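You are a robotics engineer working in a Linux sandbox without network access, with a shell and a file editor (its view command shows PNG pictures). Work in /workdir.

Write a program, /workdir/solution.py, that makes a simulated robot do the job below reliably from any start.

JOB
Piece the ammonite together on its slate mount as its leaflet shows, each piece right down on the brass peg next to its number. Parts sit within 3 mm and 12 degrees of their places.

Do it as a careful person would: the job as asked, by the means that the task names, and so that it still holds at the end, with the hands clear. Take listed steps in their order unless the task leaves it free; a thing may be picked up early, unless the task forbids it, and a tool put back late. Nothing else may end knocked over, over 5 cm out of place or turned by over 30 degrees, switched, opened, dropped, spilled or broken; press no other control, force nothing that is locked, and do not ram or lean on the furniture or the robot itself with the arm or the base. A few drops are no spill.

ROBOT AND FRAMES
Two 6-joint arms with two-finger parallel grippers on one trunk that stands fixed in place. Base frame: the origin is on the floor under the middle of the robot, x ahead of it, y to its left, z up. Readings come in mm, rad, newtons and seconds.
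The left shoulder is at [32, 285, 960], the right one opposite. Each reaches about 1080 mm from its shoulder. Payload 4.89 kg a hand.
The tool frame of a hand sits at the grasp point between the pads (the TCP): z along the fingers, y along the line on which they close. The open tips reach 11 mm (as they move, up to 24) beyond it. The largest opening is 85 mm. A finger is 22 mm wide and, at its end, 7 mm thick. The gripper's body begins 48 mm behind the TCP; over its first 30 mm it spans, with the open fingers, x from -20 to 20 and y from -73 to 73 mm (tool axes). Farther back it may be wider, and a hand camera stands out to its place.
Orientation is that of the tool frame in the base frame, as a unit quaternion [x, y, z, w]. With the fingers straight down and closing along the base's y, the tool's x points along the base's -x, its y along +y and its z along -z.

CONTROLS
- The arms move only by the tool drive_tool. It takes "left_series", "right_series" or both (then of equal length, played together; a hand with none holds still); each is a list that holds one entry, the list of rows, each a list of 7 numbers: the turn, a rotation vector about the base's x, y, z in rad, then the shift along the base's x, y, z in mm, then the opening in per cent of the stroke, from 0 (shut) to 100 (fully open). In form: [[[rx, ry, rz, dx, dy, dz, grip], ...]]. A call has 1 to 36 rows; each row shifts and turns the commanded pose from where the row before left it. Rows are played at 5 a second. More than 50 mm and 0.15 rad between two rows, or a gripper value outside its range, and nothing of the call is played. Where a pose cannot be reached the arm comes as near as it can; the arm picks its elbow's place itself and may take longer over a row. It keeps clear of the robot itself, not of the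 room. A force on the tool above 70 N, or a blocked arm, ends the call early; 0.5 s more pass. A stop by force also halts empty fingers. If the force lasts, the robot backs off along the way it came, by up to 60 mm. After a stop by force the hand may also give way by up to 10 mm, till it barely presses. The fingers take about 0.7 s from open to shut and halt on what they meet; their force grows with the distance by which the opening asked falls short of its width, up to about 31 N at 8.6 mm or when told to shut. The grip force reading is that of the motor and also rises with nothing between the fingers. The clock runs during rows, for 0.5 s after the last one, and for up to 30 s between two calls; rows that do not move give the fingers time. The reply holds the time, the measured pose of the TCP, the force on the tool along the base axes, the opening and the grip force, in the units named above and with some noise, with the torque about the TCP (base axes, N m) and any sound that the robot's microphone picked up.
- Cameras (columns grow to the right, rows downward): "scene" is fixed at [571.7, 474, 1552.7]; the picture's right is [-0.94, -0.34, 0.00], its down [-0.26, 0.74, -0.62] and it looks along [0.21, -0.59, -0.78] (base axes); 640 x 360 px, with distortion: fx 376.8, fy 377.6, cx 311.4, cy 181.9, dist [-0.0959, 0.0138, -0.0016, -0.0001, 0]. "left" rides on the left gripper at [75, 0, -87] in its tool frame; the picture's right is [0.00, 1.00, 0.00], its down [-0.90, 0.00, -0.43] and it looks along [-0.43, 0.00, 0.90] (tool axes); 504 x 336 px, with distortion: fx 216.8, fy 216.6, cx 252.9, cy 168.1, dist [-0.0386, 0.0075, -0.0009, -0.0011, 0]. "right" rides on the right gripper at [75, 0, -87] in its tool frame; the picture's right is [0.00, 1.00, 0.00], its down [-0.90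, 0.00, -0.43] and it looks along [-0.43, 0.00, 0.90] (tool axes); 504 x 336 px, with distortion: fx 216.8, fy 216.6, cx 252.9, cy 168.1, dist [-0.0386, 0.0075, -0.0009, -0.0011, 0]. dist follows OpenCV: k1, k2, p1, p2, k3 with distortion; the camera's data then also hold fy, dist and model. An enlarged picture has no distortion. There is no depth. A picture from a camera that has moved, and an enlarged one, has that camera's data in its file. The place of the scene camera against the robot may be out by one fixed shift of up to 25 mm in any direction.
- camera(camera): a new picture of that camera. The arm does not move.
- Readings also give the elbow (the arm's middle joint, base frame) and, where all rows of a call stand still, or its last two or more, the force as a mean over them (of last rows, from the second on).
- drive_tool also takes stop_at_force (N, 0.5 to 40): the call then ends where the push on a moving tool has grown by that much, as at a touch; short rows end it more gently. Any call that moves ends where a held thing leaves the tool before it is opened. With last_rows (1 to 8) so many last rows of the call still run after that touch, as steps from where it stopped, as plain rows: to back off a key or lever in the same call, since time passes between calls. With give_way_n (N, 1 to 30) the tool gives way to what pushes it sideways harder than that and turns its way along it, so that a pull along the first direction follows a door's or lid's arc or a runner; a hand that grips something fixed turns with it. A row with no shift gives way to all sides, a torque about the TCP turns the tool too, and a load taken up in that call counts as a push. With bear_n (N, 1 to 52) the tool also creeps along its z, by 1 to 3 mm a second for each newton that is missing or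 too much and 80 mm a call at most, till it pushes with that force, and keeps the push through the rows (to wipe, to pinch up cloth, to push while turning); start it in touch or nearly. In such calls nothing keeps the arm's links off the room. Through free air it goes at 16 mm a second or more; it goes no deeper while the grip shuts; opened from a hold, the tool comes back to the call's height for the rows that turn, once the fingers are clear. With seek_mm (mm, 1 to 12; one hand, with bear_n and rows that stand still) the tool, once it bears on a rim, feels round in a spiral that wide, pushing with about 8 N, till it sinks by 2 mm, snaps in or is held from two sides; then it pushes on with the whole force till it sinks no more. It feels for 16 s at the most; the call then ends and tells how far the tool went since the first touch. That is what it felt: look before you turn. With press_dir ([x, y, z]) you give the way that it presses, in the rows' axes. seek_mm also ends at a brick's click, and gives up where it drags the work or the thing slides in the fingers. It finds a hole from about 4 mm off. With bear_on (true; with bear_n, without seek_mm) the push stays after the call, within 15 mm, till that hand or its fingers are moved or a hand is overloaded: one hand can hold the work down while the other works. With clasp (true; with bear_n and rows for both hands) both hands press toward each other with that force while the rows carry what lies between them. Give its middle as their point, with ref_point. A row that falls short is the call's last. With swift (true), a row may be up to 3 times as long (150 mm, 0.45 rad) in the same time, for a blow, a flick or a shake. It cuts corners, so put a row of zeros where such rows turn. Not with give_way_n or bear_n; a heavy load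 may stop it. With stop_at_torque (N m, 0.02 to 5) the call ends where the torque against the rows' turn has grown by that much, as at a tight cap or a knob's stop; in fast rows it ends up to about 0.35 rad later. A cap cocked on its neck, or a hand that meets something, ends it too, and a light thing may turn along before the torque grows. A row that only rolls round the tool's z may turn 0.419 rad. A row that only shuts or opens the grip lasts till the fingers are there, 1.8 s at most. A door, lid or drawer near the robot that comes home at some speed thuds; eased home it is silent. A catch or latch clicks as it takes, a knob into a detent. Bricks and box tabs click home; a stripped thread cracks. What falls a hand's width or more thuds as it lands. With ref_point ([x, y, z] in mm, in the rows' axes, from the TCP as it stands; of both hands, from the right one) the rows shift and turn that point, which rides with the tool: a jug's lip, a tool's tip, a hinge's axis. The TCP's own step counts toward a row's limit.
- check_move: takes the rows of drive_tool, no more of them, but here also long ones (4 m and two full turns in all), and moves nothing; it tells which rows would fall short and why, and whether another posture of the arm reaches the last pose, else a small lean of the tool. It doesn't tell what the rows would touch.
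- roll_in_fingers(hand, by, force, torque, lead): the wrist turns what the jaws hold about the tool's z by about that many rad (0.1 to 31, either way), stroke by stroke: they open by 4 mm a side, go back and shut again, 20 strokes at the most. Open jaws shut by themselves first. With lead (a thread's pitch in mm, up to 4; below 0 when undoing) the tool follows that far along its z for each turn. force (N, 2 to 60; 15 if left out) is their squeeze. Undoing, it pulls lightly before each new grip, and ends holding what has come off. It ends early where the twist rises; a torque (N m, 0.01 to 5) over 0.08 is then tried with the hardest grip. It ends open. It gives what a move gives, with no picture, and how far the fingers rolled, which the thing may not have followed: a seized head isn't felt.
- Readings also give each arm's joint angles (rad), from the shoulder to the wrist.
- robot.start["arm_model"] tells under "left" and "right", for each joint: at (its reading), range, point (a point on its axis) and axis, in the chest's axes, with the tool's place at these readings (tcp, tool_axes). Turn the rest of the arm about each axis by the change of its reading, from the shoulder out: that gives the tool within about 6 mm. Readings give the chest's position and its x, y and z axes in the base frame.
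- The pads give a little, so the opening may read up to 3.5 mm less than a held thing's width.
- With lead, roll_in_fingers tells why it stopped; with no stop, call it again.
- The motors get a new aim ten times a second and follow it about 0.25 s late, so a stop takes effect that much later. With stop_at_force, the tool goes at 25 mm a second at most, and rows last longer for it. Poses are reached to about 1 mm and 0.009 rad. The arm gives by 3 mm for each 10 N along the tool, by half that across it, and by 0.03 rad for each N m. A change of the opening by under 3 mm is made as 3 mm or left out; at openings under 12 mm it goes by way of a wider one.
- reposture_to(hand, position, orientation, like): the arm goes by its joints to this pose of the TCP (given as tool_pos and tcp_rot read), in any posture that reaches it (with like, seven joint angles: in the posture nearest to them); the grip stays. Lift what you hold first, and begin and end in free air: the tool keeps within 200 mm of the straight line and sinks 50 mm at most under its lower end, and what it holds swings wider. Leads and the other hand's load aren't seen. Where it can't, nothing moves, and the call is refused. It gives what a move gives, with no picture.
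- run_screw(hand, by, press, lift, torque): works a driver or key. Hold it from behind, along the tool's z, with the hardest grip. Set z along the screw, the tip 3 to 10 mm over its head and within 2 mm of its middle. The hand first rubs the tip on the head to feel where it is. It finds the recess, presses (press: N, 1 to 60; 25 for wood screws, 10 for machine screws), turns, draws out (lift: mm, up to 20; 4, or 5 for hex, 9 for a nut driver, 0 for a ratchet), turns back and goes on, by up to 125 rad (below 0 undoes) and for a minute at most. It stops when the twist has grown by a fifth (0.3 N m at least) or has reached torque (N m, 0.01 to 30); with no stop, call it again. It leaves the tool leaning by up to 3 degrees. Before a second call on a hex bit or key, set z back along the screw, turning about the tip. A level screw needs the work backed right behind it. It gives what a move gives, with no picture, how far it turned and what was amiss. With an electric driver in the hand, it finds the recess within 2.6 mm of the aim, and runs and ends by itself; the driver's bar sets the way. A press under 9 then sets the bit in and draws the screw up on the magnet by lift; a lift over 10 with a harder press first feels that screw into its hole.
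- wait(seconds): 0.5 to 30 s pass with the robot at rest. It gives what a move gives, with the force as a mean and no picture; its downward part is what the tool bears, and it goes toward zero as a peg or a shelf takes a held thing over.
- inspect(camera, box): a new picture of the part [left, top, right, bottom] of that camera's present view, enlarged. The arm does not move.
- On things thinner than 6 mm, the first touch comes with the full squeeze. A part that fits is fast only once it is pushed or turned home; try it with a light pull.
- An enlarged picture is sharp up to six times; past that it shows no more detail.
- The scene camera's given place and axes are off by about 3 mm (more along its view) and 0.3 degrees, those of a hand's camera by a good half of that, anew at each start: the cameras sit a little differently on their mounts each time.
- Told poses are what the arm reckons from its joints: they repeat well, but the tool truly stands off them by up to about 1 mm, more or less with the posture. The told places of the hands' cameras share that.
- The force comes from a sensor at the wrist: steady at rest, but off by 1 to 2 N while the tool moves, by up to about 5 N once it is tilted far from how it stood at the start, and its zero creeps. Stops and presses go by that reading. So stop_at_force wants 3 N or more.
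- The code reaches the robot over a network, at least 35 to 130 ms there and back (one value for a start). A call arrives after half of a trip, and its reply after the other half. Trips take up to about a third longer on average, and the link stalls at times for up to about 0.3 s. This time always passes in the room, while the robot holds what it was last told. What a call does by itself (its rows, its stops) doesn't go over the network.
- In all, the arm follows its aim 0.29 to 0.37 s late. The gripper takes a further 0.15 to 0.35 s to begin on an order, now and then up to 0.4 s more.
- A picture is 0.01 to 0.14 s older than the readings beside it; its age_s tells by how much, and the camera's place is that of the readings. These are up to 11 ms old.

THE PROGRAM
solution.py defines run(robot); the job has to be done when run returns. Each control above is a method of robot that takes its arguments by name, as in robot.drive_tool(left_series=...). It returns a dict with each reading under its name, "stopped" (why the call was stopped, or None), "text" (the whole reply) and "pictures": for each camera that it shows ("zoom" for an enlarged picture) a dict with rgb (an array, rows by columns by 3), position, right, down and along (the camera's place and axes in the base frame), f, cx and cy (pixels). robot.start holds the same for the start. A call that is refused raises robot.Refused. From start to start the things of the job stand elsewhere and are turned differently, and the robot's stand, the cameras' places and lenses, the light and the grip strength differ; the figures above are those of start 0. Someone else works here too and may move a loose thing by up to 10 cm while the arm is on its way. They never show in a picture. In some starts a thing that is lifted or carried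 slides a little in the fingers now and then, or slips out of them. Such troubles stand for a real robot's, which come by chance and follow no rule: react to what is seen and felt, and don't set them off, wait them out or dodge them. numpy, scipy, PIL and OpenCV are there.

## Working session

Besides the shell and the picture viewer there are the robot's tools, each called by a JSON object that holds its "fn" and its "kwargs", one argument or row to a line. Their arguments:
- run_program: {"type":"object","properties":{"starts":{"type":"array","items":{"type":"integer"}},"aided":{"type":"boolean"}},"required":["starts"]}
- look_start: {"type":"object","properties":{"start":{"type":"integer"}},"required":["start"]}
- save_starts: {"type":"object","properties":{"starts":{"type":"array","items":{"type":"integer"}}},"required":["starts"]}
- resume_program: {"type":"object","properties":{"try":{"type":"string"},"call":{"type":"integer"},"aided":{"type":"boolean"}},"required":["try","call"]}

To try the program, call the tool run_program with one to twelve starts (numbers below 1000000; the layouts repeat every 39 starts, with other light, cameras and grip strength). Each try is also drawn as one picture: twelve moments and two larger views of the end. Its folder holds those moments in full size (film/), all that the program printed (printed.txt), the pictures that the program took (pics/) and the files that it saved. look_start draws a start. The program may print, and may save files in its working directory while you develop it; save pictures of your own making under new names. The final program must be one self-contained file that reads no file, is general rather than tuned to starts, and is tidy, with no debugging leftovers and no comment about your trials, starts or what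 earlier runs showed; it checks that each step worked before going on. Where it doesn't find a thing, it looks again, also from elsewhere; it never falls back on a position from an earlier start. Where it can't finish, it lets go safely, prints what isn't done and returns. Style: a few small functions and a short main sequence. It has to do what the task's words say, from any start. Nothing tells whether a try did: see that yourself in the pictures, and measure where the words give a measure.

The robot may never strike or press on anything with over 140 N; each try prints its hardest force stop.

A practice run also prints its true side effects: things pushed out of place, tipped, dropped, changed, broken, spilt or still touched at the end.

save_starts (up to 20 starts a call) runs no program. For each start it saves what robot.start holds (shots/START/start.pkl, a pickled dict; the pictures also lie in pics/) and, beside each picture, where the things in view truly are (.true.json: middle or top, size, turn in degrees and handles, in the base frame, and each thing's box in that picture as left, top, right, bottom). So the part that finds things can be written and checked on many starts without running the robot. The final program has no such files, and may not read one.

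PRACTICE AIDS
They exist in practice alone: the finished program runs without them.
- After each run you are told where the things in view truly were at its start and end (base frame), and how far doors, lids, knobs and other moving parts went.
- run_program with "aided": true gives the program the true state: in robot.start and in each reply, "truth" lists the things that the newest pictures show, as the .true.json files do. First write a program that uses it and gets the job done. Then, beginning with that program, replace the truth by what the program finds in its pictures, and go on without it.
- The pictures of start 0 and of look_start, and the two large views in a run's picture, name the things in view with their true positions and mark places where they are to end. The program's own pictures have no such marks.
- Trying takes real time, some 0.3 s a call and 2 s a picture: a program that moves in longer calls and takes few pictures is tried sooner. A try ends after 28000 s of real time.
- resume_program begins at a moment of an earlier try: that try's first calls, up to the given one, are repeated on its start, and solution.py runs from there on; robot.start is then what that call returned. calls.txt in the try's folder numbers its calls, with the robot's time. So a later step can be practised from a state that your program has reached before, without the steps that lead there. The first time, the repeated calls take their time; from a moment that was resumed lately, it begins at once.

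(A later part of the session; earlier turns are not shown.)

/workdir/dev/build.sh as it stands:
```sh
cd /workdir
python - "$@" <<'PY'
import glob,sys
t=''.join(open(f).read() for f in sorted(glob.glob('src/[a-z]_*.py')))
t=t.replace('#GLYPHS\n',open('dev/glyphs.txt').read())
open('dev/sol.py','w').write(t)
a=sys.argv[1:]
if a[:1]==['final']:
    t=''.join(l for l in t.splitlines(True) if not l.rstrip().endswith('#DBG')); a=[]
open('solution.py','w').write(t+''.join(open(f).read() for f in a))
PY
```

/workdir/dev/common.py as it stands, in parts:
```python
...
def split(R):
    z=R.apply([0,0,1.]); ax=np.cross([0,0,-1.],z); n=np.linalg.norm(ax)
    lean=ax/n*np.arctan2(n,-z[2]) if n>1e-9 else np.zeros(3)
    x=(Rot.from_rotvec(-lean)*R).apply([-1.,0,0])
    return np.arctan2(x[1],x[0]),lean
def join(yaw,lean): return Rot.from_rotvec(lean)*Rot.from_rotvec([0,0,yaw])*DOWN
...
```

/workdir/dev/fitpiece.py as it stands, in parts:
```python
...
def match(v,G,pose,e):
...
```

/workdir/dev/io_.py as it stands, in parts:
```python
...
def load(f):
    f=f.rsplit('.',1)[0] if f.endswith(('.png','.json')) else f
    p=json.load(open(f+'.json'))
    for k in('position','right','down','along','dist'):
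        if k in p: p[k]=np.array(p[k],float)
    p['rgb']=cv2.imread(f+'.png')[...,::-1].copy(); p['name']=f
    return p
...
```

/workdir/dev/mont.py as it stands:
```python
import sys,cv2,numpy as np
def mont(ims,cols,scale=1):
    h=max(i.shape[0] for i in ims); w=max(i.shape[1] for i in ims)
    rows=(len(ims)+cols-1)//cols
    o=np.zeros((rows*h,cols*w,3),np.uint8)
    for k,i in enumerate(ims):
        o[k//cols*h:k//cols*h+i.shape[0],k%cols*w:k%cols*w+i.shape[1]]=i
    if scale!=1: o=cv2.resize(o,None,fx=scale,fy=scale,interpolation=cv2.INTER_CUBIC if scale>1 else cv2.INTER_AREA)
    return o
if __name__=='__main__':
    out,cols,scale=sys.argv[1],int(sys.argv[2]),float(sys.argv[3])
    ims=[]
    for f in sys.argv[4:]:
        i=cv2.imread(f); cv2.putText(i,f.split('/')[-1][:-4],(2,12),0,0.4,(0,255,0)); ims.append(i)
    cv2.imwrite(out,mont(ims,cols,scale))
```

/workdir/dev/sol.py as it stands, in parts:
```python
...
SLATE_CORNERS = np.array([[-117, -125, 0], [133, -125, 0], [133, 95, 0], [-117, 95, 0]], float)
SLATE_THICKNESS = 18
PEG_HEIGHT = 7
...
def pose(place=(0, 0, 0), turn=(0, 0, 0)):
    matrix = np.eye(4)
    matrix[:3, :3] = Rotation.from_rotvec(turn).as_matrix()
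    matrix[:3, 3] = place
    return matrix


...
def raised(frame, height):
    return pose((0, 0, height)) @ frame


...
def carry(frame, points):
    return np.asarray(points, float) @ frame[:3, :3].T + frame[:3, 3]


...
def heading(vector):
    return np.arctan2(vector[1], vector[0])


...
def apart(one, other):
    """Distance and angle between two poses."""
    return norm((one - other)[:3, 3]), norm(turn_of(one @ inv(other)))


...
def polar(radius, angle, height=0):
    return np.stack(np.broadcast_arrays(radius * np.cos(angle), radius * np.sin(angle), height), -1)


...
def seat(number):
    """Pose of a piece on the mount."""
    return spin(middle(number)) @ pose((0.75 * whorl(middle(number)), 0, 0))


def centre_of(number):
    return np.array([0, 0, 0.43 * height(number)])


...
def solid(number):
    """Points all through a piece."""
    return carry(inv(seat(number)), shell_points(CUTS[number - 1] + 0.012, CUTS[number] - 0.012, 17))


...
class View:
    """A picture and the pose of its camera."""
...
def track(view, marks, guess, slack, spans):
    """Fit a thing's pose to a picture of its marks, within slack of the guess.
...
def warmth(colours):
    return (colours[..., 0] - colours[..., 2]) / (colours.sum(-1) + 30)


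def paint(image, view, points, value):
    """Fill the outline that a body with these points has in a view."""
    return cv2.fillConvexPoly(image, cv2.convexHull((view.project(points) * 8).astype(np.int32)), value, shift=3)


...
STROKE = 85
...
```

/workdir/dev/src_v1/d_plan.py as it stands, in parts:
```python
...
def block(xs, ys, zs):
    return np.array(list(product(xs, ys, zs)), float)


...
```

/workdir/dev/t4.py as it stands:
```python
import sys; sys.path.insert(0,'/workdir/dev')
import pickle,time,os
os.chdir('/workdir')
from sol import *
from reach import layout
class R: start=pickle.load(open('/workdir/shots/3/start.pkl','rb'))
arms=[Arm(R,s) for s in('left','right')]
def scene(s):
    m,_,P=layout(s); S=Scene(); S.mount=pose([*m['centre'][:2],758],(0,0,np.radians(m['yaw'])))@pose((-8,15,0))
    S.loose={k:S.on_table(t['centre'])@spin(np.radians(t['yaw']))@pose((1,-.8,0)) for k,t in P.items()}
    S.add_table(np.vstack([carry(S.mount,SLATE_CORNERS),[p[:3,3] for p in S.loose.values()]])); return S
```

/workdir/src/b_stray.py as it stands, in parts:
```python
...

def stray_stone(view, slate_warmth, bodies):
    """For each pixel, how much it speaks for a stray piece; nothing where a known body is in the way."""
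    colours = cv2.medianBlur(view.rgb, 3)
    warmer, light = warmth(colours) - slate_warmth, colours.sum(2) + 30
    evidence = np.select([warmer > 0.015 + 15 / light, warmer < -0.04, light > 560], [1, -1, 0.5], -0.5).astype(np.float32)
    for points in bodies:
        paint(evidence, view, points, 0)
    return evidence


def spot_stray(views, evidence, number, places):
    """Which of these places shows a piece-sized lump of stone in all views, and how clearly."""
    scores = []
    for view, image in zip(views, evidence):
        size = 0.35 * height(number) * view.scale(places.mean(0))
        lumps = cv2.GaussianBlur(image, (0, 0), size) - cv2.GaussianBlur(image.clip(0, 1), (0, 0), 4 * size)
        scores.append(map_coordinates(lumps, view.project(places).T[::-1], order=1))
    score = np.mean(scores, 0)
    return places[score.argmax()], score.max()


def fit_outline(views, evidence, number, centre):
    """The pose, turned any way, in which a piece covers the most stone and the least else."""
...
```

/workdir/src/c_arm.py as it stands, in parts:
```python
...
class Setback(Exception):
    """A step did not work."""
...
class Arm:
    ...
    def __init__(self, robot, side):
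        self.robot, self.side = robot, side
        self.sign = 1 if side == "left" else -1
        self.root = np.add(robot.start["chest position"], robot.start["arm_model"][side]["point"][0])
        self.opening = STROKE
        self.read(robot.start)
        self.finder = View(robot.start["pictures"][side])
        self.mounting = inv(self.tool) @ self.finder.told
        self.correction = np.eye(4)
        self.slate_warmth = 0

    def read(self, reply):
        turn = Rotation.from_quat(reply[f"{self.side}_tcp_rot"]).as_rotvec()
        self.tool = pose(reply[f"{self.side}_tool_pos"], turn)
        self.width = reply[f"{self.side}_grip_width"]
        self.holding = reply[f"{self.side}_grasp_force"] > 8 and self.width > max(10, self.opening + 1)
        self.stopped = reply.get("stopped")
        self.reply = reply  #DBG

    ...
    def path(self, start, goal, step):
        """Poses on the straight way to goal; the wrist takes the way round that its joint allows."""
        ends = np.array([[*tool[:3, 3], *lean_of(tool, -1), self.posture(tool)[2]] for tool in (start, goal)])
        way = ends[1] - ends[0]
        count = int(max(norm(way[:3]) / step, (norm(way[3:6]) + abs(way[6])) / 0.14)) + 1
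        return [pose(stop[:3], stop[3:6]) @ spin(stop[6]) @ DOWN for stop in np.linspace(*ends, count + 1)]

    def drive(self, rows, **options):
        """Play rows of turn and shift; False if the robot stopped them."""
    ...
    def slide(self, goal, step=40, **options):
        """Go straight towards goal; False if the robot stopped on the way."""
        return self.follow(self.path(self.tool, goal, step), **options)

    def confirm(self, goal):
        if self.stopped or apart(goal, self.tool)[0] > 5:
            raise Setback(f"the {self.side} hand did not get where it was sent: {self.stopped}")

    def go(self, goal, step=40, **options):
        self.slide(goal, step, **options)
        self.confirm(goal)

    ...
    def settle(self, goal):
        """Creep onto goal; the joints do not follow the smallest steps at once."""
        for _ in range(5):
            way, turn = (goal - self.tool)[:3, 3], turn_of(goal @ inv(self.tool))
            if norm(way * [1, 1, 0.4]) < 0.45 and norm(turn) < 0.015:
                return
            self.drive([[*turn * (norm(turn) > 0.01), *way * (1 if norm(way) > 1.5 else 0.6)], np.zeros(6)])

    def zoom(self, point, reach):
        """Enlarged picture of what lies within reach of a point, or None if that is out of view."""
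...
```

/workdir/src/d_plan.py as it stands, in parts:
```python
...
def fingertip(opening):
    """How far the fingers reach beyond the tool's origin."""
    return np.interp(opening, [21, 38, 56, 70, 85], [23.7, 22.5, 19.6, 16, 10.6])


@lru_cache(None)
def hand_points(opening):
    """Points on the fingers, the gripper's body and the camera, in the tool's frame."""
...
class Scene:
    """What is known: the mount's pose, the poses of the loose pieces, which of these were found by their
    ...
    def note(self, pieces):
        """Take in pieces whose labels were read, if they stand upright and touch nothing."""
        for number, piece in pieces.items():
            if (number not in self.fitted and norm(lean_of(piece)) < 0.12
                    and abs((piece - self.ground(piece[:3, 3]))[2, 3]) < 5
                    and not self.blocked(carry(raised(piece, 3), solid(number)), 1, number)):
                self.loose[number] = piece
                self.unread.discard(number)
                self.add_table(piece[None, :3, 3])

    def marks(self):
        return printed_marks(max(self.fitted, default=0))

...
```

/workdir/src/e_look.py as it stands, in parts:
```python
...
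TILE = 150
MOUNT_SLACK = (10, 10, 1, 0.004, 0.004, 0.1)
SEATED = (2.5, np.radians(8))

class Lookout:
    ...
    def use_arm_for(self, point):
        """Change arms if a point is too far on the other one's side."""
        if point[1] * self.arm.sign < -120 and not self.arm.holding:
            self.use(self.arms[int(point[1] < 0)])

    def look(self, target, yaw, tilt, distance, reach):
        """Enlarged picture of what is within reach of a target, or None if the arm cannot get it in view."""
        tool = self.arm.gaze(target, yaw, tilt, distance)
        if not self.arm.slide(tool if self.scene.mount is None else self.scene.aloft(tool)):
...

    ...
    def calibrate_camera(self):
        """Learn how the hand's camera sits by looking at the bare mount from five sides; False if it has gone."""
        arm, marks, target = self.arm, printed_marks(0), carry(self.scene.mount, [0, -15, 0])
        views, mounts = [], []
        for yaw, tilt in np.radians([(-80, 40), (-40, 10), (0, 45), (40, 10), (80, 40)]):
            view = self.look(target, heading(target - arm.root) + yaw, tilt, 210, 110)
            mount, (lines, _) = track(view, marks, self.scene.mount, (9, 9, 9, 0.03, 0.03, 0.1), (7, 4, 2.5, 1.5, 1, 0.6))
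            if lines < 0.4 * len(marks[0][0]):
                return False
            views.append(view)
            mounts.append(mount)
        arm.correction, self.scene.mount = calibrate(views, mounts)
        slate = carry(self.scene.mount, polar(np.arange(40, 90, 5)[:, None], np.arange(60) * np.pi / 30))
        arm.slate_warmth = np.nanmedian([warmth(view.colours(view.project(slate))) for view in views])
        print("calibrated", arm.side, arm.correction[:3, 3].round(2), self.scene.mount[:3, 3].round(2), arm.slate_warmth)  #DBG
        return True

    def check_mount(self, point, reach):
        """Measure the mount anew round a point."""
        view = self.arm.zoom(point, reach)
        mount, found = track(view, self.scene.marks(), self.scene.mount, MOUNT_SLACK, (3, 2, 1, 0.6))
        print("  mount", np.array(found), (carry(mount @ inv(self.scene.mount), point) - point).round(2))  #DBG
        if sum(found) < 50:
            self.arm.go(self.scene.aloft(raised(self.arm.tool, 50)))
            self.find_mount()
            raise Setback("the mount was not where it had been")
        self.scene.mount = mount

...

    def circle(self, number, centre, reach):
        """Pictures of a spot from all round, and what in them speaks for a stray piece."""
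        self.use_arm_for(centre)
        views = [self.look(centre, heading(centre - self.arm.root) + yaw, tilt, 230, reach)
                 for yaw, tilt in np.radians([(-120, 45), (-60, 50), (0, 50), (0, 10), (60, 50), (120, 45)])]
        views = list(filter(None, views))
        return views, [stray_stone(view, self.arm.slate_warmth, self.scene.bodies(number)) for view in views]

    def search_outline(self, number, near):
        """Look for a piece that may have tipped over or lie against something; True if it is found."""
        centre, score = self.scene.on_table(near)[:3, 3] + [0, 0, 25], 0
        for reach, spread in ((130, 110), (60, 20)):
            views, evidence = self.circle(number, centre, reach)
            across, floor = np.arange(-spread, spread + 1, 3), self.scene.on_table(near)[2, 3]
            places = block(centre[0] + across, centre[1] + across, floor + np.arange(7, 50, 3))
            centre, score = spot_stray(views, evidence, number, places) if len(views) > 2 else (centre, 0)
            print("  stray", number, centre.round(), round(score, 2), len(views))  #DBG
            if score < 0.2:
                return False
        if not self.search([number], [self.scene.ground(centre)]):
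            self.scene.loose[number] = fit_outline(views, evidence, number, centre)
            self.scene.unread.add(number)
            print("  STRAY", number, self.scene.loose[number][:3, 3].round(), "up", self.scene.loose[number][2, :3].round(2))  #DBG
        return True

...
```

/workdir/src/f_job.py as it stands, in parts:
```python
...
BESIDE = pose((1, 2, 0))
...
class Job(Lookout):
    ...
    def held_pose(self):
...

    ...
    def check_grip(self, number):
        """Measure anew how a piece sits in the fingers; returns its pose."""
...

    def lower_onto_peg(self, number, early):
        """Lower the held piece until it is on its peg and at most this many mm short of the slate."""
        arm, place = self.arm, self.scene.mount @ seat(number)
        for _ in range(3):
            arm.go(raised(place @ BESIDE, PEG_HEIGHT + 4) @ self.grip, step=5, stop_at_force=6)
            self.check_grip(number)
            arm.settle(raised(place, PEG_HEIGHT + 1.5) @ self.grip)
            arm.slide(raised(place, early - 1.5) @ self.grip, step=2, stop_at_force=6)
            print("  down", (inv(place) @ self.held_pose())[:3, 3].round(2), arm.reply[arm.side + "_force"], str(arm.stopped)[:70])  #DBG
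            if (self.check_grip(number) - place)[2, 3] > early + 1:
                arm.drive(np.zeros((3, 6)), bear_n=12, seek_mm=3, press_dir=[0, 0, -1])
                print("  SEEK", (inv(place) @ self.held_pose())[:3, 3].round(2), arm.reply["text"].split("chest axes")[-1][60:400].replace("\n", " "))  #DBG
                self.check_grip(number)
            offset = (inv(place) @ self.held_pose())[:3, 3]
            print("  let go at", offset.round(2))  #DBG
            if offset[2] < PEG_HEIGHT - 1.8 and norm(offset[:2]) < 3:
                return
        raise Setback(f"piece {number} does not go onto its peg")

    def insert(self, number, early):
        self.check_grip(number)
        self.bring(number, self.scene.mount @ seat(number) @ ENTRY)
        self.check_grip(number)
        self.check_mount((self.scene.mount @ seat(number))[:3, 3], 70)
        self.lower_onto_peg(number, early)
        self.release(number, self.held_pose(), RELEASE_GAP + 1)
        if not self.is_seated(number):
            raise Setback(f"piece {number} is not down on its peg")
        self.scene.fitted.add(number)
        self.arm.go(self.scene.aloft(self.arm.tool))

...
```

View /tmp/m.png

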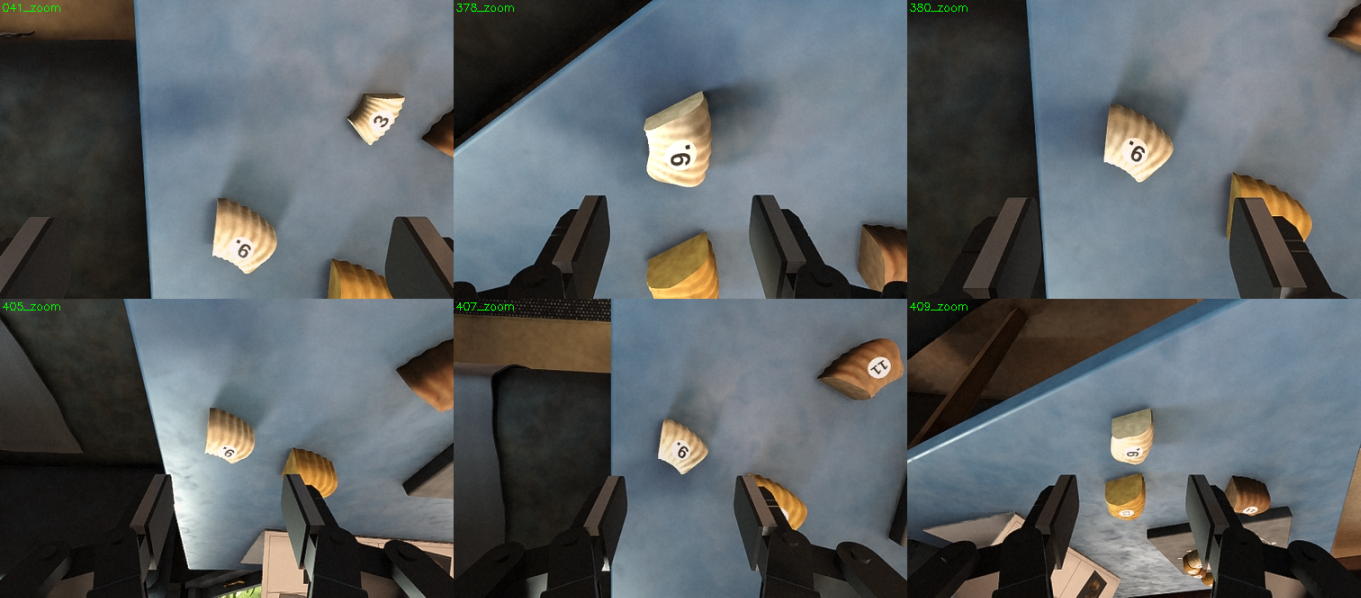

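```bash
cd /workdir && grep -B7 -A4 "1.0\]\]" runs/014_start3/printed.txt runs/014_start7/printed.txt | cut -d- -f2- | cut -c1-140; for s in 0 3 7 10; do echo "== $s"; grep -E "^plan|  mount|down|let go" runs/014_start$s/printed.txt | grep -v "set down" | awk '/^plan/{printf "\n%s %s ",$2,$3} /mount/{sub(/.*\] \[/,"[");printf "M%s ",$0} /^  down/{sub(/\] .*/,"]");sub(/  down/,"D");printf "%s ",$0} /let go/{sub(/  let go at/,"L");printf "%s",$0}' | tr -s ' ' | grep D; done
```

```text
  in hand [-0.53  0.64 -0.61] [-0.1 -0.1  0.2] 33.1 [-0.7, 0.5, -0.9]
  carry at 37 35 [ 754. -141.  746.] [946.  79. 759.]
  in hand [-0.05 -0.01 -0.08] [ 0.   0.1 -0.1] 32.8 [-0.7, 0.6, -0.8]
  mount [85 48] [ 0.46 -0.75 -0.28]
  in hand [-0.  0. -0.] [-0. -0. -0.] 32.8 [-0.8, 1.1, -0.2]
  down [-0.63 -0.41  4.98] [-0.9, 1.3, 0.0] stopped in row 5 (left hand): the force on the tool changed by as much
  in hand [-0.01  0.02  0.03] [-0.  -0.  -0.1] 32.8 [-0.9, 1.3, 0.0]
1.06  0.22 -0.41] , 1.0]]
  in hand [-0.2   1.16  1.18] [-0.2 -0.4  0. ] 32.8 [-3.7, 9.3, 6.8]
  let go at [0.37 1.35 1.09]
Setback: the left hand did not get where it was sent: None
  mount [293 307] [-0.11  0.26 -0.21]
-
  in hand [ 0.4  -0.33  0.13] [ 0.4  0.3 -0.4] 25.2 [-0.2, 0.1, 0.0]
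  carry at 43 35 [924. 209. 746.] [811. -55. 759.]
  in hand [ 0.05 -0.06  0.01] [-0.1 -0.1  0.1] 25.2 [-0.5, -0.5, 0.1]
  mount [255 112] [ 0.07 -0.86 -0.61]
  in hand [ 0.14  1.   -0.75] [ 1.1 -0.2 -0.1] 25.2 [-0.5, 0.1, 1.1]
  down [0.56 0.35 4.12] [-0.2, -0.4, -0.1] stopped in row 6 (left hand): the force on the tool changed by as much
  in hand [-0.19 -1.72  1.33] [-1.9  0.2  0.7] 25.2 [-0.2, -0.4, -0.1]
0.41  0.94] , 1.0]]
  in hand [ 0.21  1.89 -1.33] [ 2.5 -0.3 -0.4] 25.2 [-7.9, 14.8, 10.6]
  let go at [ 0.58  1.7  -0.71]
Setback: the left hand did not get where it was sent: None
  mount [392 267] [ 0.02 -0.56 -0.4 ]
== 0
1 left M[-0.83 -0.21 -1.02] D [-0.35 0.13 6.69] L [-0.4 0.46 1.69]
2 left M[ 0.58 0.25 -0.14] D [-0.45 -0.53 6.29] L [-0.43 0.84 -0.41]
3 right M[ 0.45 -0.23 1.24] D [ 0.21 -0.16 -0.52] L [ 0.56 -0.28 0.26]
4 right M[0.18 0.17 0.17] D [-0.12 0.48 -0.33] L [ 0.47 0.41 -0.12]
5 right M[-0.19 0.02 0.04] D [ 0.17 0.19 -0.6 ] L [ 0.46 -0.63 0.12]
6 right M[-0.17 0.07 0.12] D [-0.06 -0.29 -0.47] L [-0.42 -1.09 0.3 ]
7 right M[ 0.15 -0.37 -0.17] D [0.32 0.77 0.72] L [-0.24 0.3 0.86]
8 left M[-1.25 0.35 -0.96] D [ 0.39 -0.2 6.28] L [-0.24 -0.87 -0. ]
9 left M[-1.01 -0.1 -0.64] D [ 0.24 -0.2 6.28] L [ 0.37 0.18 -0.04]
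10 left M[ 0.37 -0.38 -0.09] D [ 0.47 -0.89 6.98] L [-0.18 -0.12 1.95]
11 right M[ 0.71 -0.02 1.28] D [-0.03 -0.52 2.78] L [0.25 0.49 2.63]
12 left M[-0.19 0.37 -1.51] D [-0.17 0.06 6.62] L [ 0.51 -0.93 0.39]
13 right M[ 0.44 -0.27 -1.05] D [-0.68 -0.46 2.25] L [-0.5 -0.94 2.96]M[-0.32 0.55 2.62] 
14 right M[ 0.13 -0.09 -0.9 ] D [-0.07 0.45 0.81] L [ 0.29 -0.05 1.3 ]M[-0.15 0.18 1.32] 
== 3
1 left M[ 0.35 -0.52 0.22] D [-0.25 0.2 1.14] L [0.05 1.73 2.81]
2 left M[ 0.25 -0.3 0.15] D [1.02 0.09 4.49] L [-0.61 -0.77 -0.14]
3 left M[ 0.13 0.47 -0.36] D [-0.25 0.32 6.5 ] L [-0.43 0.55 0.19]
4 left M[-0.22 -0.14 0.13] D [ 0.31 0.38 -0.54] L [-0.52 0.45 -0.15]
5 left M[-0.12 -0.06 -0.08] D [-0.29 -0.08 5.19] L [1.08 0.88 0.61]
6 right M[-0.59 0.42 0.38] D [0.21 0.28 0.19] L [0.85 1.48 0.65]
7 left M[ 0.46 -0.75 -0.28] D [-0.63 -0.41 4.98] L [0.37 1.35 1.09]M[-0.11 0.26 -0.21] 
8 left M[-0.15 -0.24 0.35] D [0.55 0.07 6.31] L [-0.18 -0.68 0.14]
9 left M[ 0.18 -0.03 0.44] D [0.3 0.33 5.02] L [-0.95 -0.71 4.63]
10 left M[ 0.28 -0.1 -0.26] D [-0.41 -0.09 6.64] L [-0.07 -1.18 1.73]
11 left M[0.05 0.68 0.89] D [ 0.59 -0.49 1.97] L [ 0.37 -0.06 2.06]
12 left M[ 0.13 -0.23 -0.32] D [-0.57 -0.12 7.28] L [0.46 0.72 0.13]
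13 right M[-0.41 0.66 0.72] D [ 0.21 -0.87 0.99] L [-0.33 -1.38 0.68]
14 left M[ 0.53 -0.19 -1.64] D [0.77 0.16 1.17] L [-0.14 -0.1 1.73]M[-0.17 -0.7 1.08] 
== 7
1 right M[-0.01 -0.13 0.21] D [0.41 0.05 0.59] L [-0.36 -0.08 0.27]
2 left M[ 0.21 -0.78 -0.42] D [0.89 0.39 5.08] L [-0.67 0.09 -0.36]
3 right M[-0.25 1.13 0.41] D [ 0.22 0.15 -0.43] L [-0.18 0.48 -0.15]
4 left M[ 0.07 -0.86 -0.61] D [0.56 0.35 4.12] L [ 0.58 1.7 -0.71]M[ 0.02 -0.56 -0.4 ] 
5 left M[-0.21 0.21 0.13] D [-0.5 -0.23 6.25] L [0.64 1.89 0.89]
6 right M[-0.16 1.08 0.72] D [ 0.12 -0.41 0.01] L [ 0.15 -0.2 -0.27]
7 right M[ 0.17 -0.12 -0.14] D [-0.34 0.26 0.11] L [0.12 0.81 0.74]
8 left M[ 0.22 -1.35 0.36] D [0.31 0.08 6.79] L [-0.32 0.3 -0.74]
== 10
1 right M[-0.32 -0.4 -0.17] D [-0.33 0.54 0.95] L [ 0.58 -0.66 1. ]
2 left M[ 0.67 0.84 -0.64] D [0.56 0.36 7.23] L [ 0.14 -0.4 -0.14]
3 right M[-0.2 -0.43 0.77] D [-0.03 0.52 0.13] L [ 0.68 0.04 -0.57]
4 left M[-0.09 1.01 -0.49] D [-0.38 0.61 0.2 ] L [-0.42 -0.94 0.35]
5 left M[-0.07 -0.27 -0.21] D [0.02 0.22 7.31] L [0.18 0.9 1.1 ]
6 right M[ 0.08 -0.62 0.78] D [ 0.23 -0.77 5.12] L [-0.42 0.91 -0.01]
7 right M[-0.3 -0.05 -0.01] D [ 0.05 -0.96 1.16] L [-0.24 0.75 1.4 ]
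8 left M[ 0.21 0.46 -0.72] D [-0.78 -0.05 0.19] L [0.81 0.28 0.37]
9 left M[ 0.11 -0.21 0.18] D [ 0.06 -0.32 6.75] L [0.46 0.19 0.61]
10 left M[0.16 0.06 0.11] D [-0.14 -0.41 7.33] L [ 0.11 -0.75 0.81]
11 left M[ 0.26 -0.01 0.18] D [-0.78 0.94 5.07] L [ 0.75 -0.02 0.95]
12 left M[-0.13 0.29 0.25] D [-0.41 0.72 3.88] L [ 0.53 -0.81 3.78]
13 right M[ 0.11 -0.84 -1.73] D [0.24 0.02 2.65] L [ 0.38 -0.73 2.35]M[-0.26 0. 1.81] M[-0.01 -0.1 -0.46] M[ 0.19 0.6 -0.02] 
14 left M[-0. 0.51 -0.75] D [ 0.15 -0.13 1.21] L [ 0.12 -1. 1.13]M[ 0.05 -0.5 0.19] 
```

```bash
cd /workdir && cat > dev/stat.py <<'E'
import sys,re,glob,numpy as np
def arr(s): return np.array([float(x) for x in re.findall(r'-?\d+\.?\d*(?:e-?\d+)?',s)])
rows=[]
for f in sys.argv[1:]:
    cur=None
    for l in open(f+'/printed.txt'):
        m=re.match(r'plan (\d+) (\w+) \S+\(p(\S+) c(\S+) y(\S+) l(\S+) e(\d)',l)
        if m: cur=dict(run=f[-10:],k=int(m[1]),arm=m[2],p=int(m[3]),y=abs(int(m[5]))>90,e=int(m[7]),seek=0)
        elif cur is None: continue
        elif l.startswith('  down') and 'D' not in cur: cur['D']=arr(l)[:3]
        elif l.startswith('  SEEK'): cur['seek']=1
        elif l.startswith('  let go'): cur['L']=arr(l)[:3]
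        elif l.startswith('  RESULT') and 'L' in cur and 'none' not in l: cur['R']=arr(l)[1:7]; rows.append(cur); cur=None
for a in('left','right'):
    for y in(True,False):
        r=[x for x in rows if x['arm']==a and x['y']==y]
        if not r: continue
        print(a,y,len(r),'seek',sum(x['seek'] for x in r),'R mean',np.mean([x['R'] for x in r],0).round(2),'sd',np.std([x['R'] for x in r],0).round(2))
        s=[x for x in r if x['seek']]
        if s: print('    seek: D',np.mean([x['D'] for x in s],0).round(2),'R',np.mean([x['R'] for x in s],0).round(2),[x['k'] for x in s])
E
python dev/stat.py runs/014_start*; python dev/stat.py runs/012_start*; python - <<'E'
import pickle,numpy as np
for s in (0,3,7,10):
    st=pickle.load(open(f'/workdir/shots/{s}/start.pkl','rb'))
    for c in('left','right'):
        p=st['pictures'][c]; print(s,c,p['f'],p.get('fy'),p['cx'],p['cy'],p['dist'])
E
cat runs/014_start7/pics/378_zoom.json
```

```text
left True 25 seek 18 R mean [ 0.03 -0.21  0.14  0.02  0.09 -0.26] sd [0.44 0.42 0.44 0.31 0.33 0.93]
    seek: D [0.11 0.   6.26] R [ 0.06 -0.15  0.11  0.08  0.13 -0.26] [1, 2, 8, 9, 10, 12, 2, 9, 10, 11, 2, 3, 8, 10, 12, 2, 4, 8]
left False 6 seek 4 R mean [ 0.51  0.38  0.14 -0.05  0.03 -0.63] sd [0.27 0.29 0.4  0.14 0.34 0.64]
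    seek: D [-0.35 -0.12  5.93] R [ 0.6   0.38  0.39 -0.08 -0.05 -0.6 ] [5, 5, 7, 5]
right True 14 seek 0 R mean [ 0.17 -0.31  0.36  0.01  0.09 -0.26] sd [0.31 0.37 0.94 0.18 0.38 0.55]
right False 5 seek 1 R mean [ 0.11  0.17 -0.06 -0.06 -0.04  0.3 ] sd [0.47 0.31 0.43 0.12 0.15 0.35]
    seek: D [ 0.23 -0.77  5.12] R [-0.42  0.05 -0.75 -0.2   0.2   0.  ] [6]
left True 3 seek 0 R mean [ 0.35  0.16 -0.14  0.27 -0.27 -0.27] sd [0.09 0.12 0.22 0.05 0.19 0.57]
left False 17 seek 4 R mean [-0.03  0.25 -0.06  0.1   0.02 -0.04] sd [0.29 0.44 0.26 0.37 0.33 0.47]
    seek: D [0.45 0.26 4.68] R [ 0.02  0.62 -0.16  0.35 -0.1   0.08] [5, 14, 4, 12]
right False 8 seek 0 R mean [-0.07  0.02 -0.07  0.01  0.12 -0.11] sd [0.18 0.37 0.4  0.23 0.19 0.52]
0 left 216.8 216.6 252.9 168.1 [-0.0386  0.0075 -0.0009 -0.0011  0.    ]
0 right 216.8 216.6 252.9 168.1 [-0.0386  0.0075 -0.0009 -0.0011  0.    ]
3 left 216.8 216.6 252.9 168.1 [-0.0386  0.0075 -0.0009 -0.0011  0.    ]
3 right 216.8 216.6 252.9 168.1 [-0.0386  0.0075 -0.0009 -0.0011  0.    ]
7 left 216.8 216.6 252.9 168.1 [-0.0386  0.0075 -0.0009 -0.0011  0.    ]
7 right 216.8 216.6 252.9 168.1 [-0.0386  0.0075 -0.0009 -0.0011  0.    ]
10 left 216.8 216.6 252.9 168.1 [-0.0386  0.0075 -0.0009 -0.0011  0.    ]
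10 right 216.8 216.6 252.9 168.1 [-0.0386  0.0075 -0.0009 -0.0011  0.    ]
{"position": [794.2, -442.9, 933.4], "right": [-0.836, 0.5486, 0.005], "down": [0.4978, 0.7548, 0.4271], "along": [0.2306, 0.3596, -0.9041], "f": 363.3, "cx": 251.0, "cy": 178.6, "age_s": 0.033}
```

```bash
cd /workdir && python - <<'E'
def edit(p,*pairs):
    s=open(p).read()
    for a,b in pairs:
        assert s.count(a)==1,(s.count(a),a)
        s=s.replace(a,b)
    open(p,'w').write(s)
edit('src/d_plan.py',("carry(raised(piece, 3), solid(number)), 1, number)","carry(raised(piece, 7), solid(number)), 1, number)"))
edit('src/c_arm.py',("        self.slate_warmth = 0\n","        self.slate_warmth = 0\n        self.slate_level = None\n"),
('''        self.slide(goal, step, **options)
        self.confirm(goal)''','''        if self.slide(goal, step, **options) and apart(goal, self.tool)[0] > 3:
            self.slide(goal, step, **options)
        self.confirm(goal)'''))
edit('src/e_look.py',("MOUNT_SLACK = (10, 10, 1, 0.004, 0.004, 0.1)","MOUNT_SLACK = (10, 10, 0.05, 0.001, 0.001, 0.1)"),
("np.radians(8))","np.radians(10))"),
("        slate = carry(self.scene.mount, polar(","        arm.slate_level = self.scene.mount[2, 3]\n        slate = carry(self.scene.mount, polar("),
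('''        view = self.arm.zoom(point, reach)
        mount, found = track(view, self.scene.marks(), self.scene.mount, MOUNT_SLACK, (3, 2, 1, 0.6))
''','''        guess = pose((*self.scene.mount[:2, 3], self.arm.slate_level), (0, 0, heading(self.scene.mount[:3, 0])))
        mount, found = track(self.arm.zoom(point, reach), self.scene.marks(), guess, MOUNT_SLACK, (3, 2, 1, 0.6))
'''),("if sum(found) < 50:","if sum(found) < 40:"))
s=open('src/f_job.py').read()
a=s.index("    def lower_onto_peg"); b=s.index("    def insert")
s=s[:a]+'''    def line_up(self, number):
        """Hold the piece exactly over its peg; returns its place."""
        self.arm.go(raised(self.scene.mount @ seat(number) @ BESIDE, PEG_HEIGHT + 4) @ self.grip, step=5, stop_at_force=6)
        self.arm.settle(raised(self.scene.mount @ seat(number), PEG_HEIGHT + 3) @ self.grip)
        self.check_mount((self.scene.mount @ seat(number))[:3, 3], 70)
        self.check_grip(number)
        place = self.scene.mount @ seat(number)
        self.arm.settle(raised(place, PEG_HEIGHT + 1.5) @ self.grip)
        return place

    def lower_onto_peg(self, number, early):
        """Lower the held piece onto its peg, to this many mm short of the slate; True if it has gone on."""
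        arm, place = self.arm, self.line_up(number)
        arm.slide(raised(place, early - 1.5) @ self.grip, step=2, stop_at_force=6)
        print("  down", (inv(place) @ self.held_pose())[:3, 3].round(2), arm.reply[arm.side + "_force"], str(arm.stopped)[:70])  #DBG
        gap = (self.held_pose() - place)[2, 3]
        if gap > PEG_HEIGHT - 1.5:
            if arm.drive(np.zeros((3, 6)), bear_n=12, seek_mm=3, press_dir=[0, 0, -1]):
                arm.drive(np.zeros((3, 6)), give_way_n=2)
            print("  SEEK", (inv(place) @ self.held_pose())[:3, 3].round(2), arm.reply[arm.side + "_force"], str(arm.stopped)[:90])  #DBG
        elif gap > early + 1:
            arm.slide(raised(place, early - 2.5) @ self.grip, step=2, stop_at_force=10)
            print("  PUSH", (inv(place) @ self.held_pose())[:3, 3].round(2), arm.reply[arm.side + "_force"], str(arm.stopped)[:70])  #DBG
        offset = (inv(place) @ self.check_grip(number))[:3, 3]
        print("  let go at", offset.round(2))  #DBG
        return offset[2] < PEG_HEIGHT - 1.8 and norm(offset[:2]) < 3

'''+s[b:]
s=s.replace('''        self.lower_onto_peg(number, early)
''','''        if not any(self.lower_onto_peg(number, early) for _ in range(3)):
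            raise Setback(f"piece {number} does not go onto its peg")
''')
open('src/f_job.py','w').write(s)
E
bash dev/build.sh; cat > dev/t14.py <<'E'
import sys; sys.path.insert(0,'/workdir/dev')
from io_ import load,mont
from t4 import *
import glob
for run in sys.argv[1:]:
    s=int(run.split('start')[-1]); S=scene(s); out={}
    for f in sorted(glob.glob(run+'/pics/*zoom.png'))[1:26]:
        v=View(load(f)); c=cv2.medianBlur(v.rgb,3); side='L' if f<sorted(glob.glob(run+'/pics/*zoom.png'))[6] else 'R'
        def px(points):
            m=paint(np.zeros(c.shape[:2],np.uint8),v,points,1); m=cv2.erode(m,np.ones((9,9))); m[250:]=0; return c[m>0]
        sl=px(carry(S.mount,SLATE_CORNERS))
        m=np.ones(c.shape[:2],np.uint8); paint(m,v,carry(S.mount,SLATE_CORNERS*1.2),0); m[250:]=0; m[:60]=0; m[:,:100]=0; m[:,400:]=0; tb=c[m>0]
        t=f[-12:-9]
        if len(sl)>5000: t+=' slate w%s l%s'%(np.percentile(warmth(sl),[5,50,90]).round(2),np.percentile(sl.sum(1),[5,50,90]).round())
        if len(tb)>5000: t+=' table w%s l%s'%(np.percentile(warmth(tb),[5,50,85]).round(2),np.percentile(tb.sum(1),[5,50,85]).round())
        for k,p in S.loose.items():
            q=px(carry(p,solid(k)))
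            if len(q)>700: t+=' | %d w%.2f,%.2f l%.0f'%(k,*np.percentile(warmth(q),[25,50]),np.median(q.sum(1)))
        out[f]=t
    print(run); print('\n'.join(list(out.values())[::3]))
E
python dev/t14.py runs/014_start7 runs/014_start10 runs/014_start0 | cut -c1-230
```

```text
runs/014_start7
011 slate w[0.02 0.05 0.08] l[190. 324. 476.] | 6 w0.13,0.14 l418
018 slate w[0.02 0.06 0.08] l[157. 369. 492.] | 1 w0.25,0.28 l351
029 slate w[0.05 0.07 0.11] l[ 60. 226. 335.] | 10 w0.30,0.31 l152
036 slate w[0.06 0.08 0.11] l[109. 241. 323.]
044 table w[-0.09 -0.06  0.05] l[ 55. 330. 372.] | 7 w0.27,0.32 l358 | 9 w0.03,0.06 l678 | 13 w0.25,0.27 l457
051 slate w[0.08 0.09 0.09] l[279. 316. 343.] table w[-0.09 -0.05  0.21] l[184. 282. 337.] | 1 w0.05,0.27 l480 | 7 w0.26,0.31 l219 | 9 w0.09,0.14 l430 | 13 w0.26,0.32 l334
059 table w[-0.07  0.18  0.21] l[123. 193. 406.]
066 table w[-0.08 -0.05  0.11] l[124. 297. 580.] | 6 w0.13,0.17 l441
073 slate w[0.04 0.07 0.09] l[180. 255. 352.] | 8 w0.11,0.27 l204 | 14 w0.23,0.25 l268
runs/014_start10
010 slate w[-0.04 -0.02  0.02] l[160. 245. 351.]
017 slate w[-0.03 -0.02  0.03] l[ 81. 298. 408.] | 1 w0.09,0.23 l406
028 slate w[-0.02 -0.01  0.06] l[ 70. 290. 347.]
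035 slate w[-0.03 -0.01  0.03] l[174. 259. 309.]
043 table w[-0.16 -0.14 -0.05] l[ 61. 373. 406.] | 9 w0.01,0.03 l717
050 slate w[-0.03 -0.01 -0.01] l[269. 302. 328.] table w[-0.16 -0.14 -0.12] l[272. 377. 426.] | 9 w0.01,0.04 l696
058 table w[-0.15 -0.12  0.11] l[111. 291. 315.] | 8 w0.09,0.20 l152 | 11 w0.20,0.22 l143
065 table w[-0.16  0.04  0.08] l[ 73. 327. 402.] | 13 w0.22,0.25 l296
073 slate w[-0.02 -0.01  0.02] l[132. 267. 340.] table w[-0.15 -0.14 -0.13] l[147. 285. 301.] | 14 w0.17,0.18 l348
runs/014_start0
010 slate w[-0.02 -0.01  0.02] l[181. 279. 422.]
017 slate w[-0.03 -0.01  0.04] l[ 82. 298. 415.] | 8 w-0.03,-0.03 l132
028 slate w[-0.06 -0.03  0.02] l[ 81. 297. 340.] | 8 w0.17,0.19 l196
035 slate w[-0.06 -0.03  0.  ] l[193. 280. 354.] | 4 w0.23,0.27 l300
043 table w[-0.18 -0.14 -0.04] l[ 63. 406. 480.] | 7 w0.02,0.18 l455 | 9 w-0.00,0.02 l709
050 slate w[-0.04 -0.03 -0.03] l[321. 359. 389.] table w[-0.18 -0.15 -0.04] l[218. 411. 501.] | 6 w0.00,0.01 l696 | 7 w0.05,0.20 l395 | 9 w0.00,0.03 l666 | 13 w0.25,0.26 l194
058 table w[-0.16 -0.12  0.1 ] l[147. 385. 450.] | 1 w0.01,0.22 l448
065 table w[-0.15  0.04  0.05] l[ 81. 245. 444.] | 13 w0.18,0.25 l343
072 slate w[-0.05 -0.03 -0.01] l[197. 266. 368.] table w[-0.16 -0.14 -0.12] l[ 85. 293. 309.] | 14 w0.10,0.17 l317
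```

```bash
cd /workdir && cat > dev/ed.py <<'E'
def edit(p,*pairs):
    p='/workdir/src/'+p; s=open(p).read()
    for a,b in pairs:
        assert s.count(a)==1,(s.count(a),a)
        s=s.replace(a,b)
    open(p,'w').write(s)
def swap(p,first,last,new):
    p='/workdir/src/'+p; s=open(p).read(); a=s.index(first); b=s.index(last,a) if last else len(s)
    open(p,'w').write(s[:a]+new+s[b:])
E
cd dev && python - <<'E'
from ed import *
swap('b_stray.py','def stray_stone','def spot_stray','''def stray_stone(view, slate_warmth, mount, bodies):
    """For each pixel, how much it speaks for a stray piece; nothing where a known body is in the way.

    The stone is warmer in colour than the slate, or very bright; the table is colder.
    """
    colours = cv2.medianBlur(view.rgb, 3)
    warm, light = warmth(colours), colours.sum(2) + 30
    slab = carry(mount, np.vstack([SLATE_CORNERS, SLATE_CORNERS - [0, 0, SLATE_THICKNESS]]))
    neutral = paint(np.float32(0.5) * (light > 280), view, slab, -0.5)
    evidence = np.select([warm > slate_warmth + 0.015 + 15 / light,
                          (light > 560) & (warm > min(-0.02, slate_warmth - 0.04)),
                          warm < slate_warmth - 0.04], [1, 0.7, -1], neutral).astype(np.float32)
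    for points in bodies:
        paint(evidence, view, points, 0)
    return evidence


''')
swap('d_plan.py','@lru_cache(None)\ndef hand_points','@lru_cache(None)\ndef stance','''def fingers(opening):
    """Points on each of the two fingers, in the tool's frame."""
    finger = np.vstack([block(np.linspace(-11, 11, 7), (0, 3.5, 7), (0, -4, -9, -17)),
                        block((-10, 0, 10), (0, 9, 17), (-18, -28, -38)),
                        block((-18, 0, 18), (0, 15, 30), (-42, -55))]) + [0, opening / 2, fingertip(opening)]
    return finger, finger * [1, -1, 1]


@lru_cache(None)
def hand_points(opening):
    """Points on the fingers, the gripper's body and the camera."""
    return np.vstack([*fingers(opening), block((-22, 22), np.linspace(-73, 73, 11), (-48, -78)),
                      block((-45, 45), (-45, 0, 45), (-100, -150)), block((55, 75, 97), (-20, 0, 20), (-75, -110))])


''')
swap('e_look.py','    def circle','    def search_outline','''    def circle(self, number, centre, reach):
        """Pictures of a spot from all round, and what in them speaks for a stray piece."""
        self.use_arm_for(centre)
        arm, views, evidence = self.arm, [], []
        arm.opening = STROKE
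        for yaw, tilt in np.radians([(-120, 45), (-60, 50), (0, 50), (0, 10), (60, 50), (120, 45)]):
            view = self.look(centre, heading(centre - arm.root) + yaw, tilt, 230, reach)
            if view:
                bodies = self.scene.bodies(number) + [carry(arm.tool, finger) for finger in fingers(STROKE)]
                views.append(view)
                evidence.append(stray_stone(view, arm.slate_warmth, self.scene.mount, bodies))
        return views, evidence

''')
E
cd ..; bash dev/build.sh; cat > dev/t15.py <<'E'
import sys; sys.path.insert(0,'/workdir/dev')
from io_ import load,mont
from t4 import *
import glob
S=scene(7); S.fitted=set(range(1,9)); [S.loose.pop(k) for k in range(1,9)]; true=S.loose[9]
fs=[f for f in sorted(glob.glob('runs/014_start7/pics/*zoom.png')) if 398<int(f[-12:-9])<412]; print(fs)
views=[View(load(f)) for f in fs]; a=arms[1]
ev=[stray_stone(v,0.08,S.mount,S.bodies(9)+[carry(v.told@inv(a.mounting),f) for f in fingers(85)]) for v in views]
c,sc=spot_stray(views,ev,9,block(835+np.arange(-110,111,3),-381+np.arange(-110,111,3),740+np.arange(7,50,3))); print(c,sc)
p=fit_outline(views,ev,9,c); print(apart(p,true))
ims=[v.rgb[...,::-1].astype(np.uint8) for v in views]+[np.dstack([(e*120+128).astype(np.uint8)]*3) for e in ev]
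cv2.imwrite('/tmp/m.png',mont(ims,len(views),0.5))
M,at,shots=pickle.load(open('runs/013_start25/drops.pkl','rb')); old=pickle.load(open('dev/strays.pkl','rb'))
def mk(s):
    v=View.__new__(View); v.rgb=s[3].astype(np.float32); v.camera=v.told=s[4]; v.focal=s[5]; v.centre=s[6]; v.lens=np.zeros(5); return v
S=Scene(); S.mount=M; S.loose={14:pose((674,193,740),(0,0,1.4))}
for k in old:
    views=[mk(s) for s in shots if s[0]==k]
    ev=[stray_stone(v,0.025,M,S.bodies(k)+[carry(v.told@inv(a.mounting),f) for f in fingers(85)]) for v in views]
    t=carry(old[k],centre_of(k))
    c,sc=spot_stray(views,ev,k,block(t[0]+np.arange(-20,21,3),t[1]+np.arange(-20,21,3),740+np.arange(7,50,3)))
    p=fit_outline(views,ev,k,c); print(k,(c-t).round(),round(sc,2),np.round(apart(p,old[k]),2))
E
python dev/t15.py
```

```text
['runs/014_start7/pics/399_zoom.png', 'runs/014_start7/pics/401_zoom.png', 'runs/014_start7/pics/403_zoom.png', 'runs/014_start7/pics/405_zoom.png', 'runs/014_start7/pics/407_zoom.png', 'runs/014_start7/pics/409_zoom.png', 'runs/014_start7/pics/411_zoom.png']
[ 833. -380.  750.] 0.38346133
  outline [(-10399, 0), (-10399, 1), (-10398, 0), (-10389, 0)]
(np.float64(0.9516984712174661), np.float64(0.02276447711173136))
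  outline [(-28288, 0), (-28273, 0), (-28268, 1), (-26927, 178)]
1 [-5.  1. -2.] 0.48 [0.23 0.03]
  outline [(-24906, 0), (-24898, 3), (-24896, 3), (-24893, 1)]
2 [-2.  1.  0.] 0.5 [0.46 0.05]
  outline [(-31421, 0), (-31414, 0), (-31414, 1), (-31414, 0)]
3 [-2.  1. -0.] 0.48 [0.15 0.  ]
  outline [(-28266, 0), (-28261, 0), (-28258, 0), (-28251, 1)]
4 [-2.  1.  4.] 0.49 [0.21 0.02]
  outline [(-36558, 0), (-36558, 0), (-36553, 0), (-36553, 0)]
5 [-2. -2.  1.] 0.48 [0.34 0.02]
  outline [(-37952, 0), (-37948, 0), (-37939, 0), (-37931, 0)]
6 [ 1.  1. -2.] 0.44 [0.26 0.01]
  outline [(-59327, 0), (-59319, 1), (-59314, 0), (-59309, 0)]
7 [ 1.  1. -3.] 0.56 [0.17 0.02]
  outline [(-64516, 0), (-64515, 0), (-64504, 1), (-64499, 0)]
9 [-2.  4. -1.] 0.52 [0.25 0.01]
  outline [(-62364, 0), (-62359, 0), (-62355, 0), (-62352, 0)]
10 [-2. -2. -3.] 0.44 [0.09 0.  ]
  outline [(-100314, 0), (-100314, 0), (-100313, 0), (-100312, 0)]
11 [ 1.  1. -4.] 0.58 [0.15 0.  ]
  outline [(-75652, 0), (-75639, 0), (-75637, 1), (-75634, 0)]
12 [1. 1. 2.] 0.42 [0.15 0.  ]
  outline [(-114839, 0), (-114834, 0), (-114833, 0), (-114829, 0)]
13 [ 1.  1. -0.] 0.57 [0.3  0.01]
```

View /tmp/m.png

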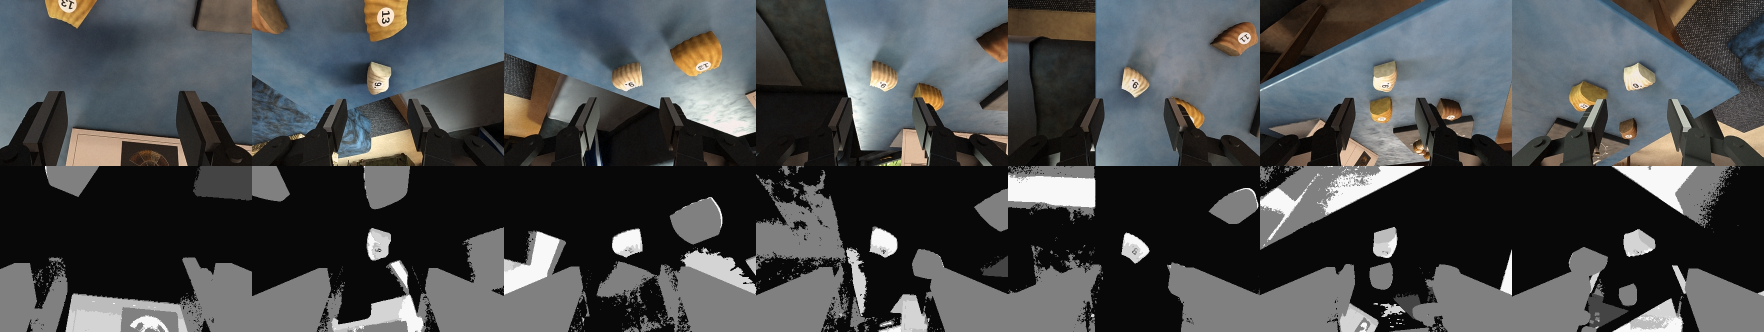

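```bash
cd /workdir && python dev/mont.py /tmp/m.png 3 0.8 shots/{0,3,7,10,16,22}/pics/000_scene.png
```

```text
(no output)
```

View /tmp/m.png

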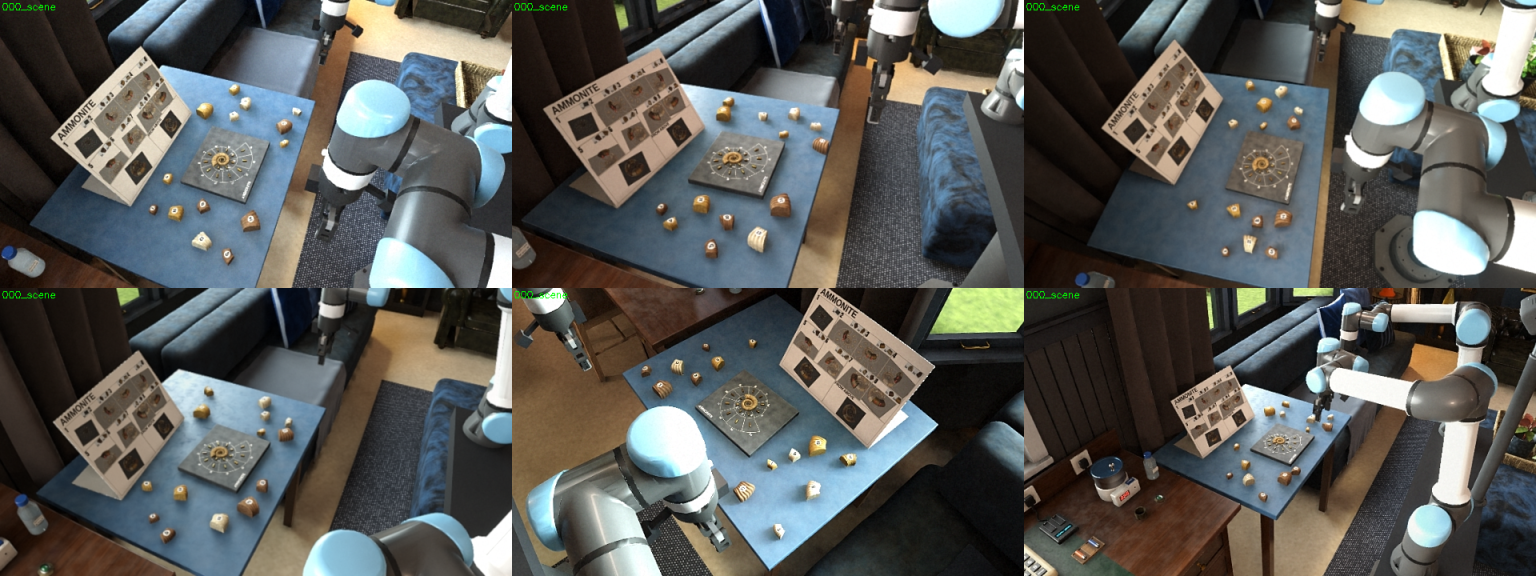

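```bash
cd /workdir && cat > dev/log.py <<'E'


import builtins
def print(*a):
    with open('log.txt','a') as f: builtins.print(*a,file=f)
    if str(a[0]).startswith(('All p','Not d','CLOCK')): builtins.print(*a)
E
sed -i 's#/printed.txt#/log.txt#' dev/stat.py; cat > dev/brief.sh <<'E'
for d in "$@"; do echo "== $d"; grep -E "survey|Setback|MOVED|stray|STRAY|SEEK|PUSH|array|Not d" $d/log.txt | sed 's/stopped in row//; s/; the commanded.*//; s/array//g; s/the .* hand did not get where it was sent//' | tr -s ' ' | cut -c1-110; done
E
bash dev/build.sh dev/log.py
```

```text
(no output)
```

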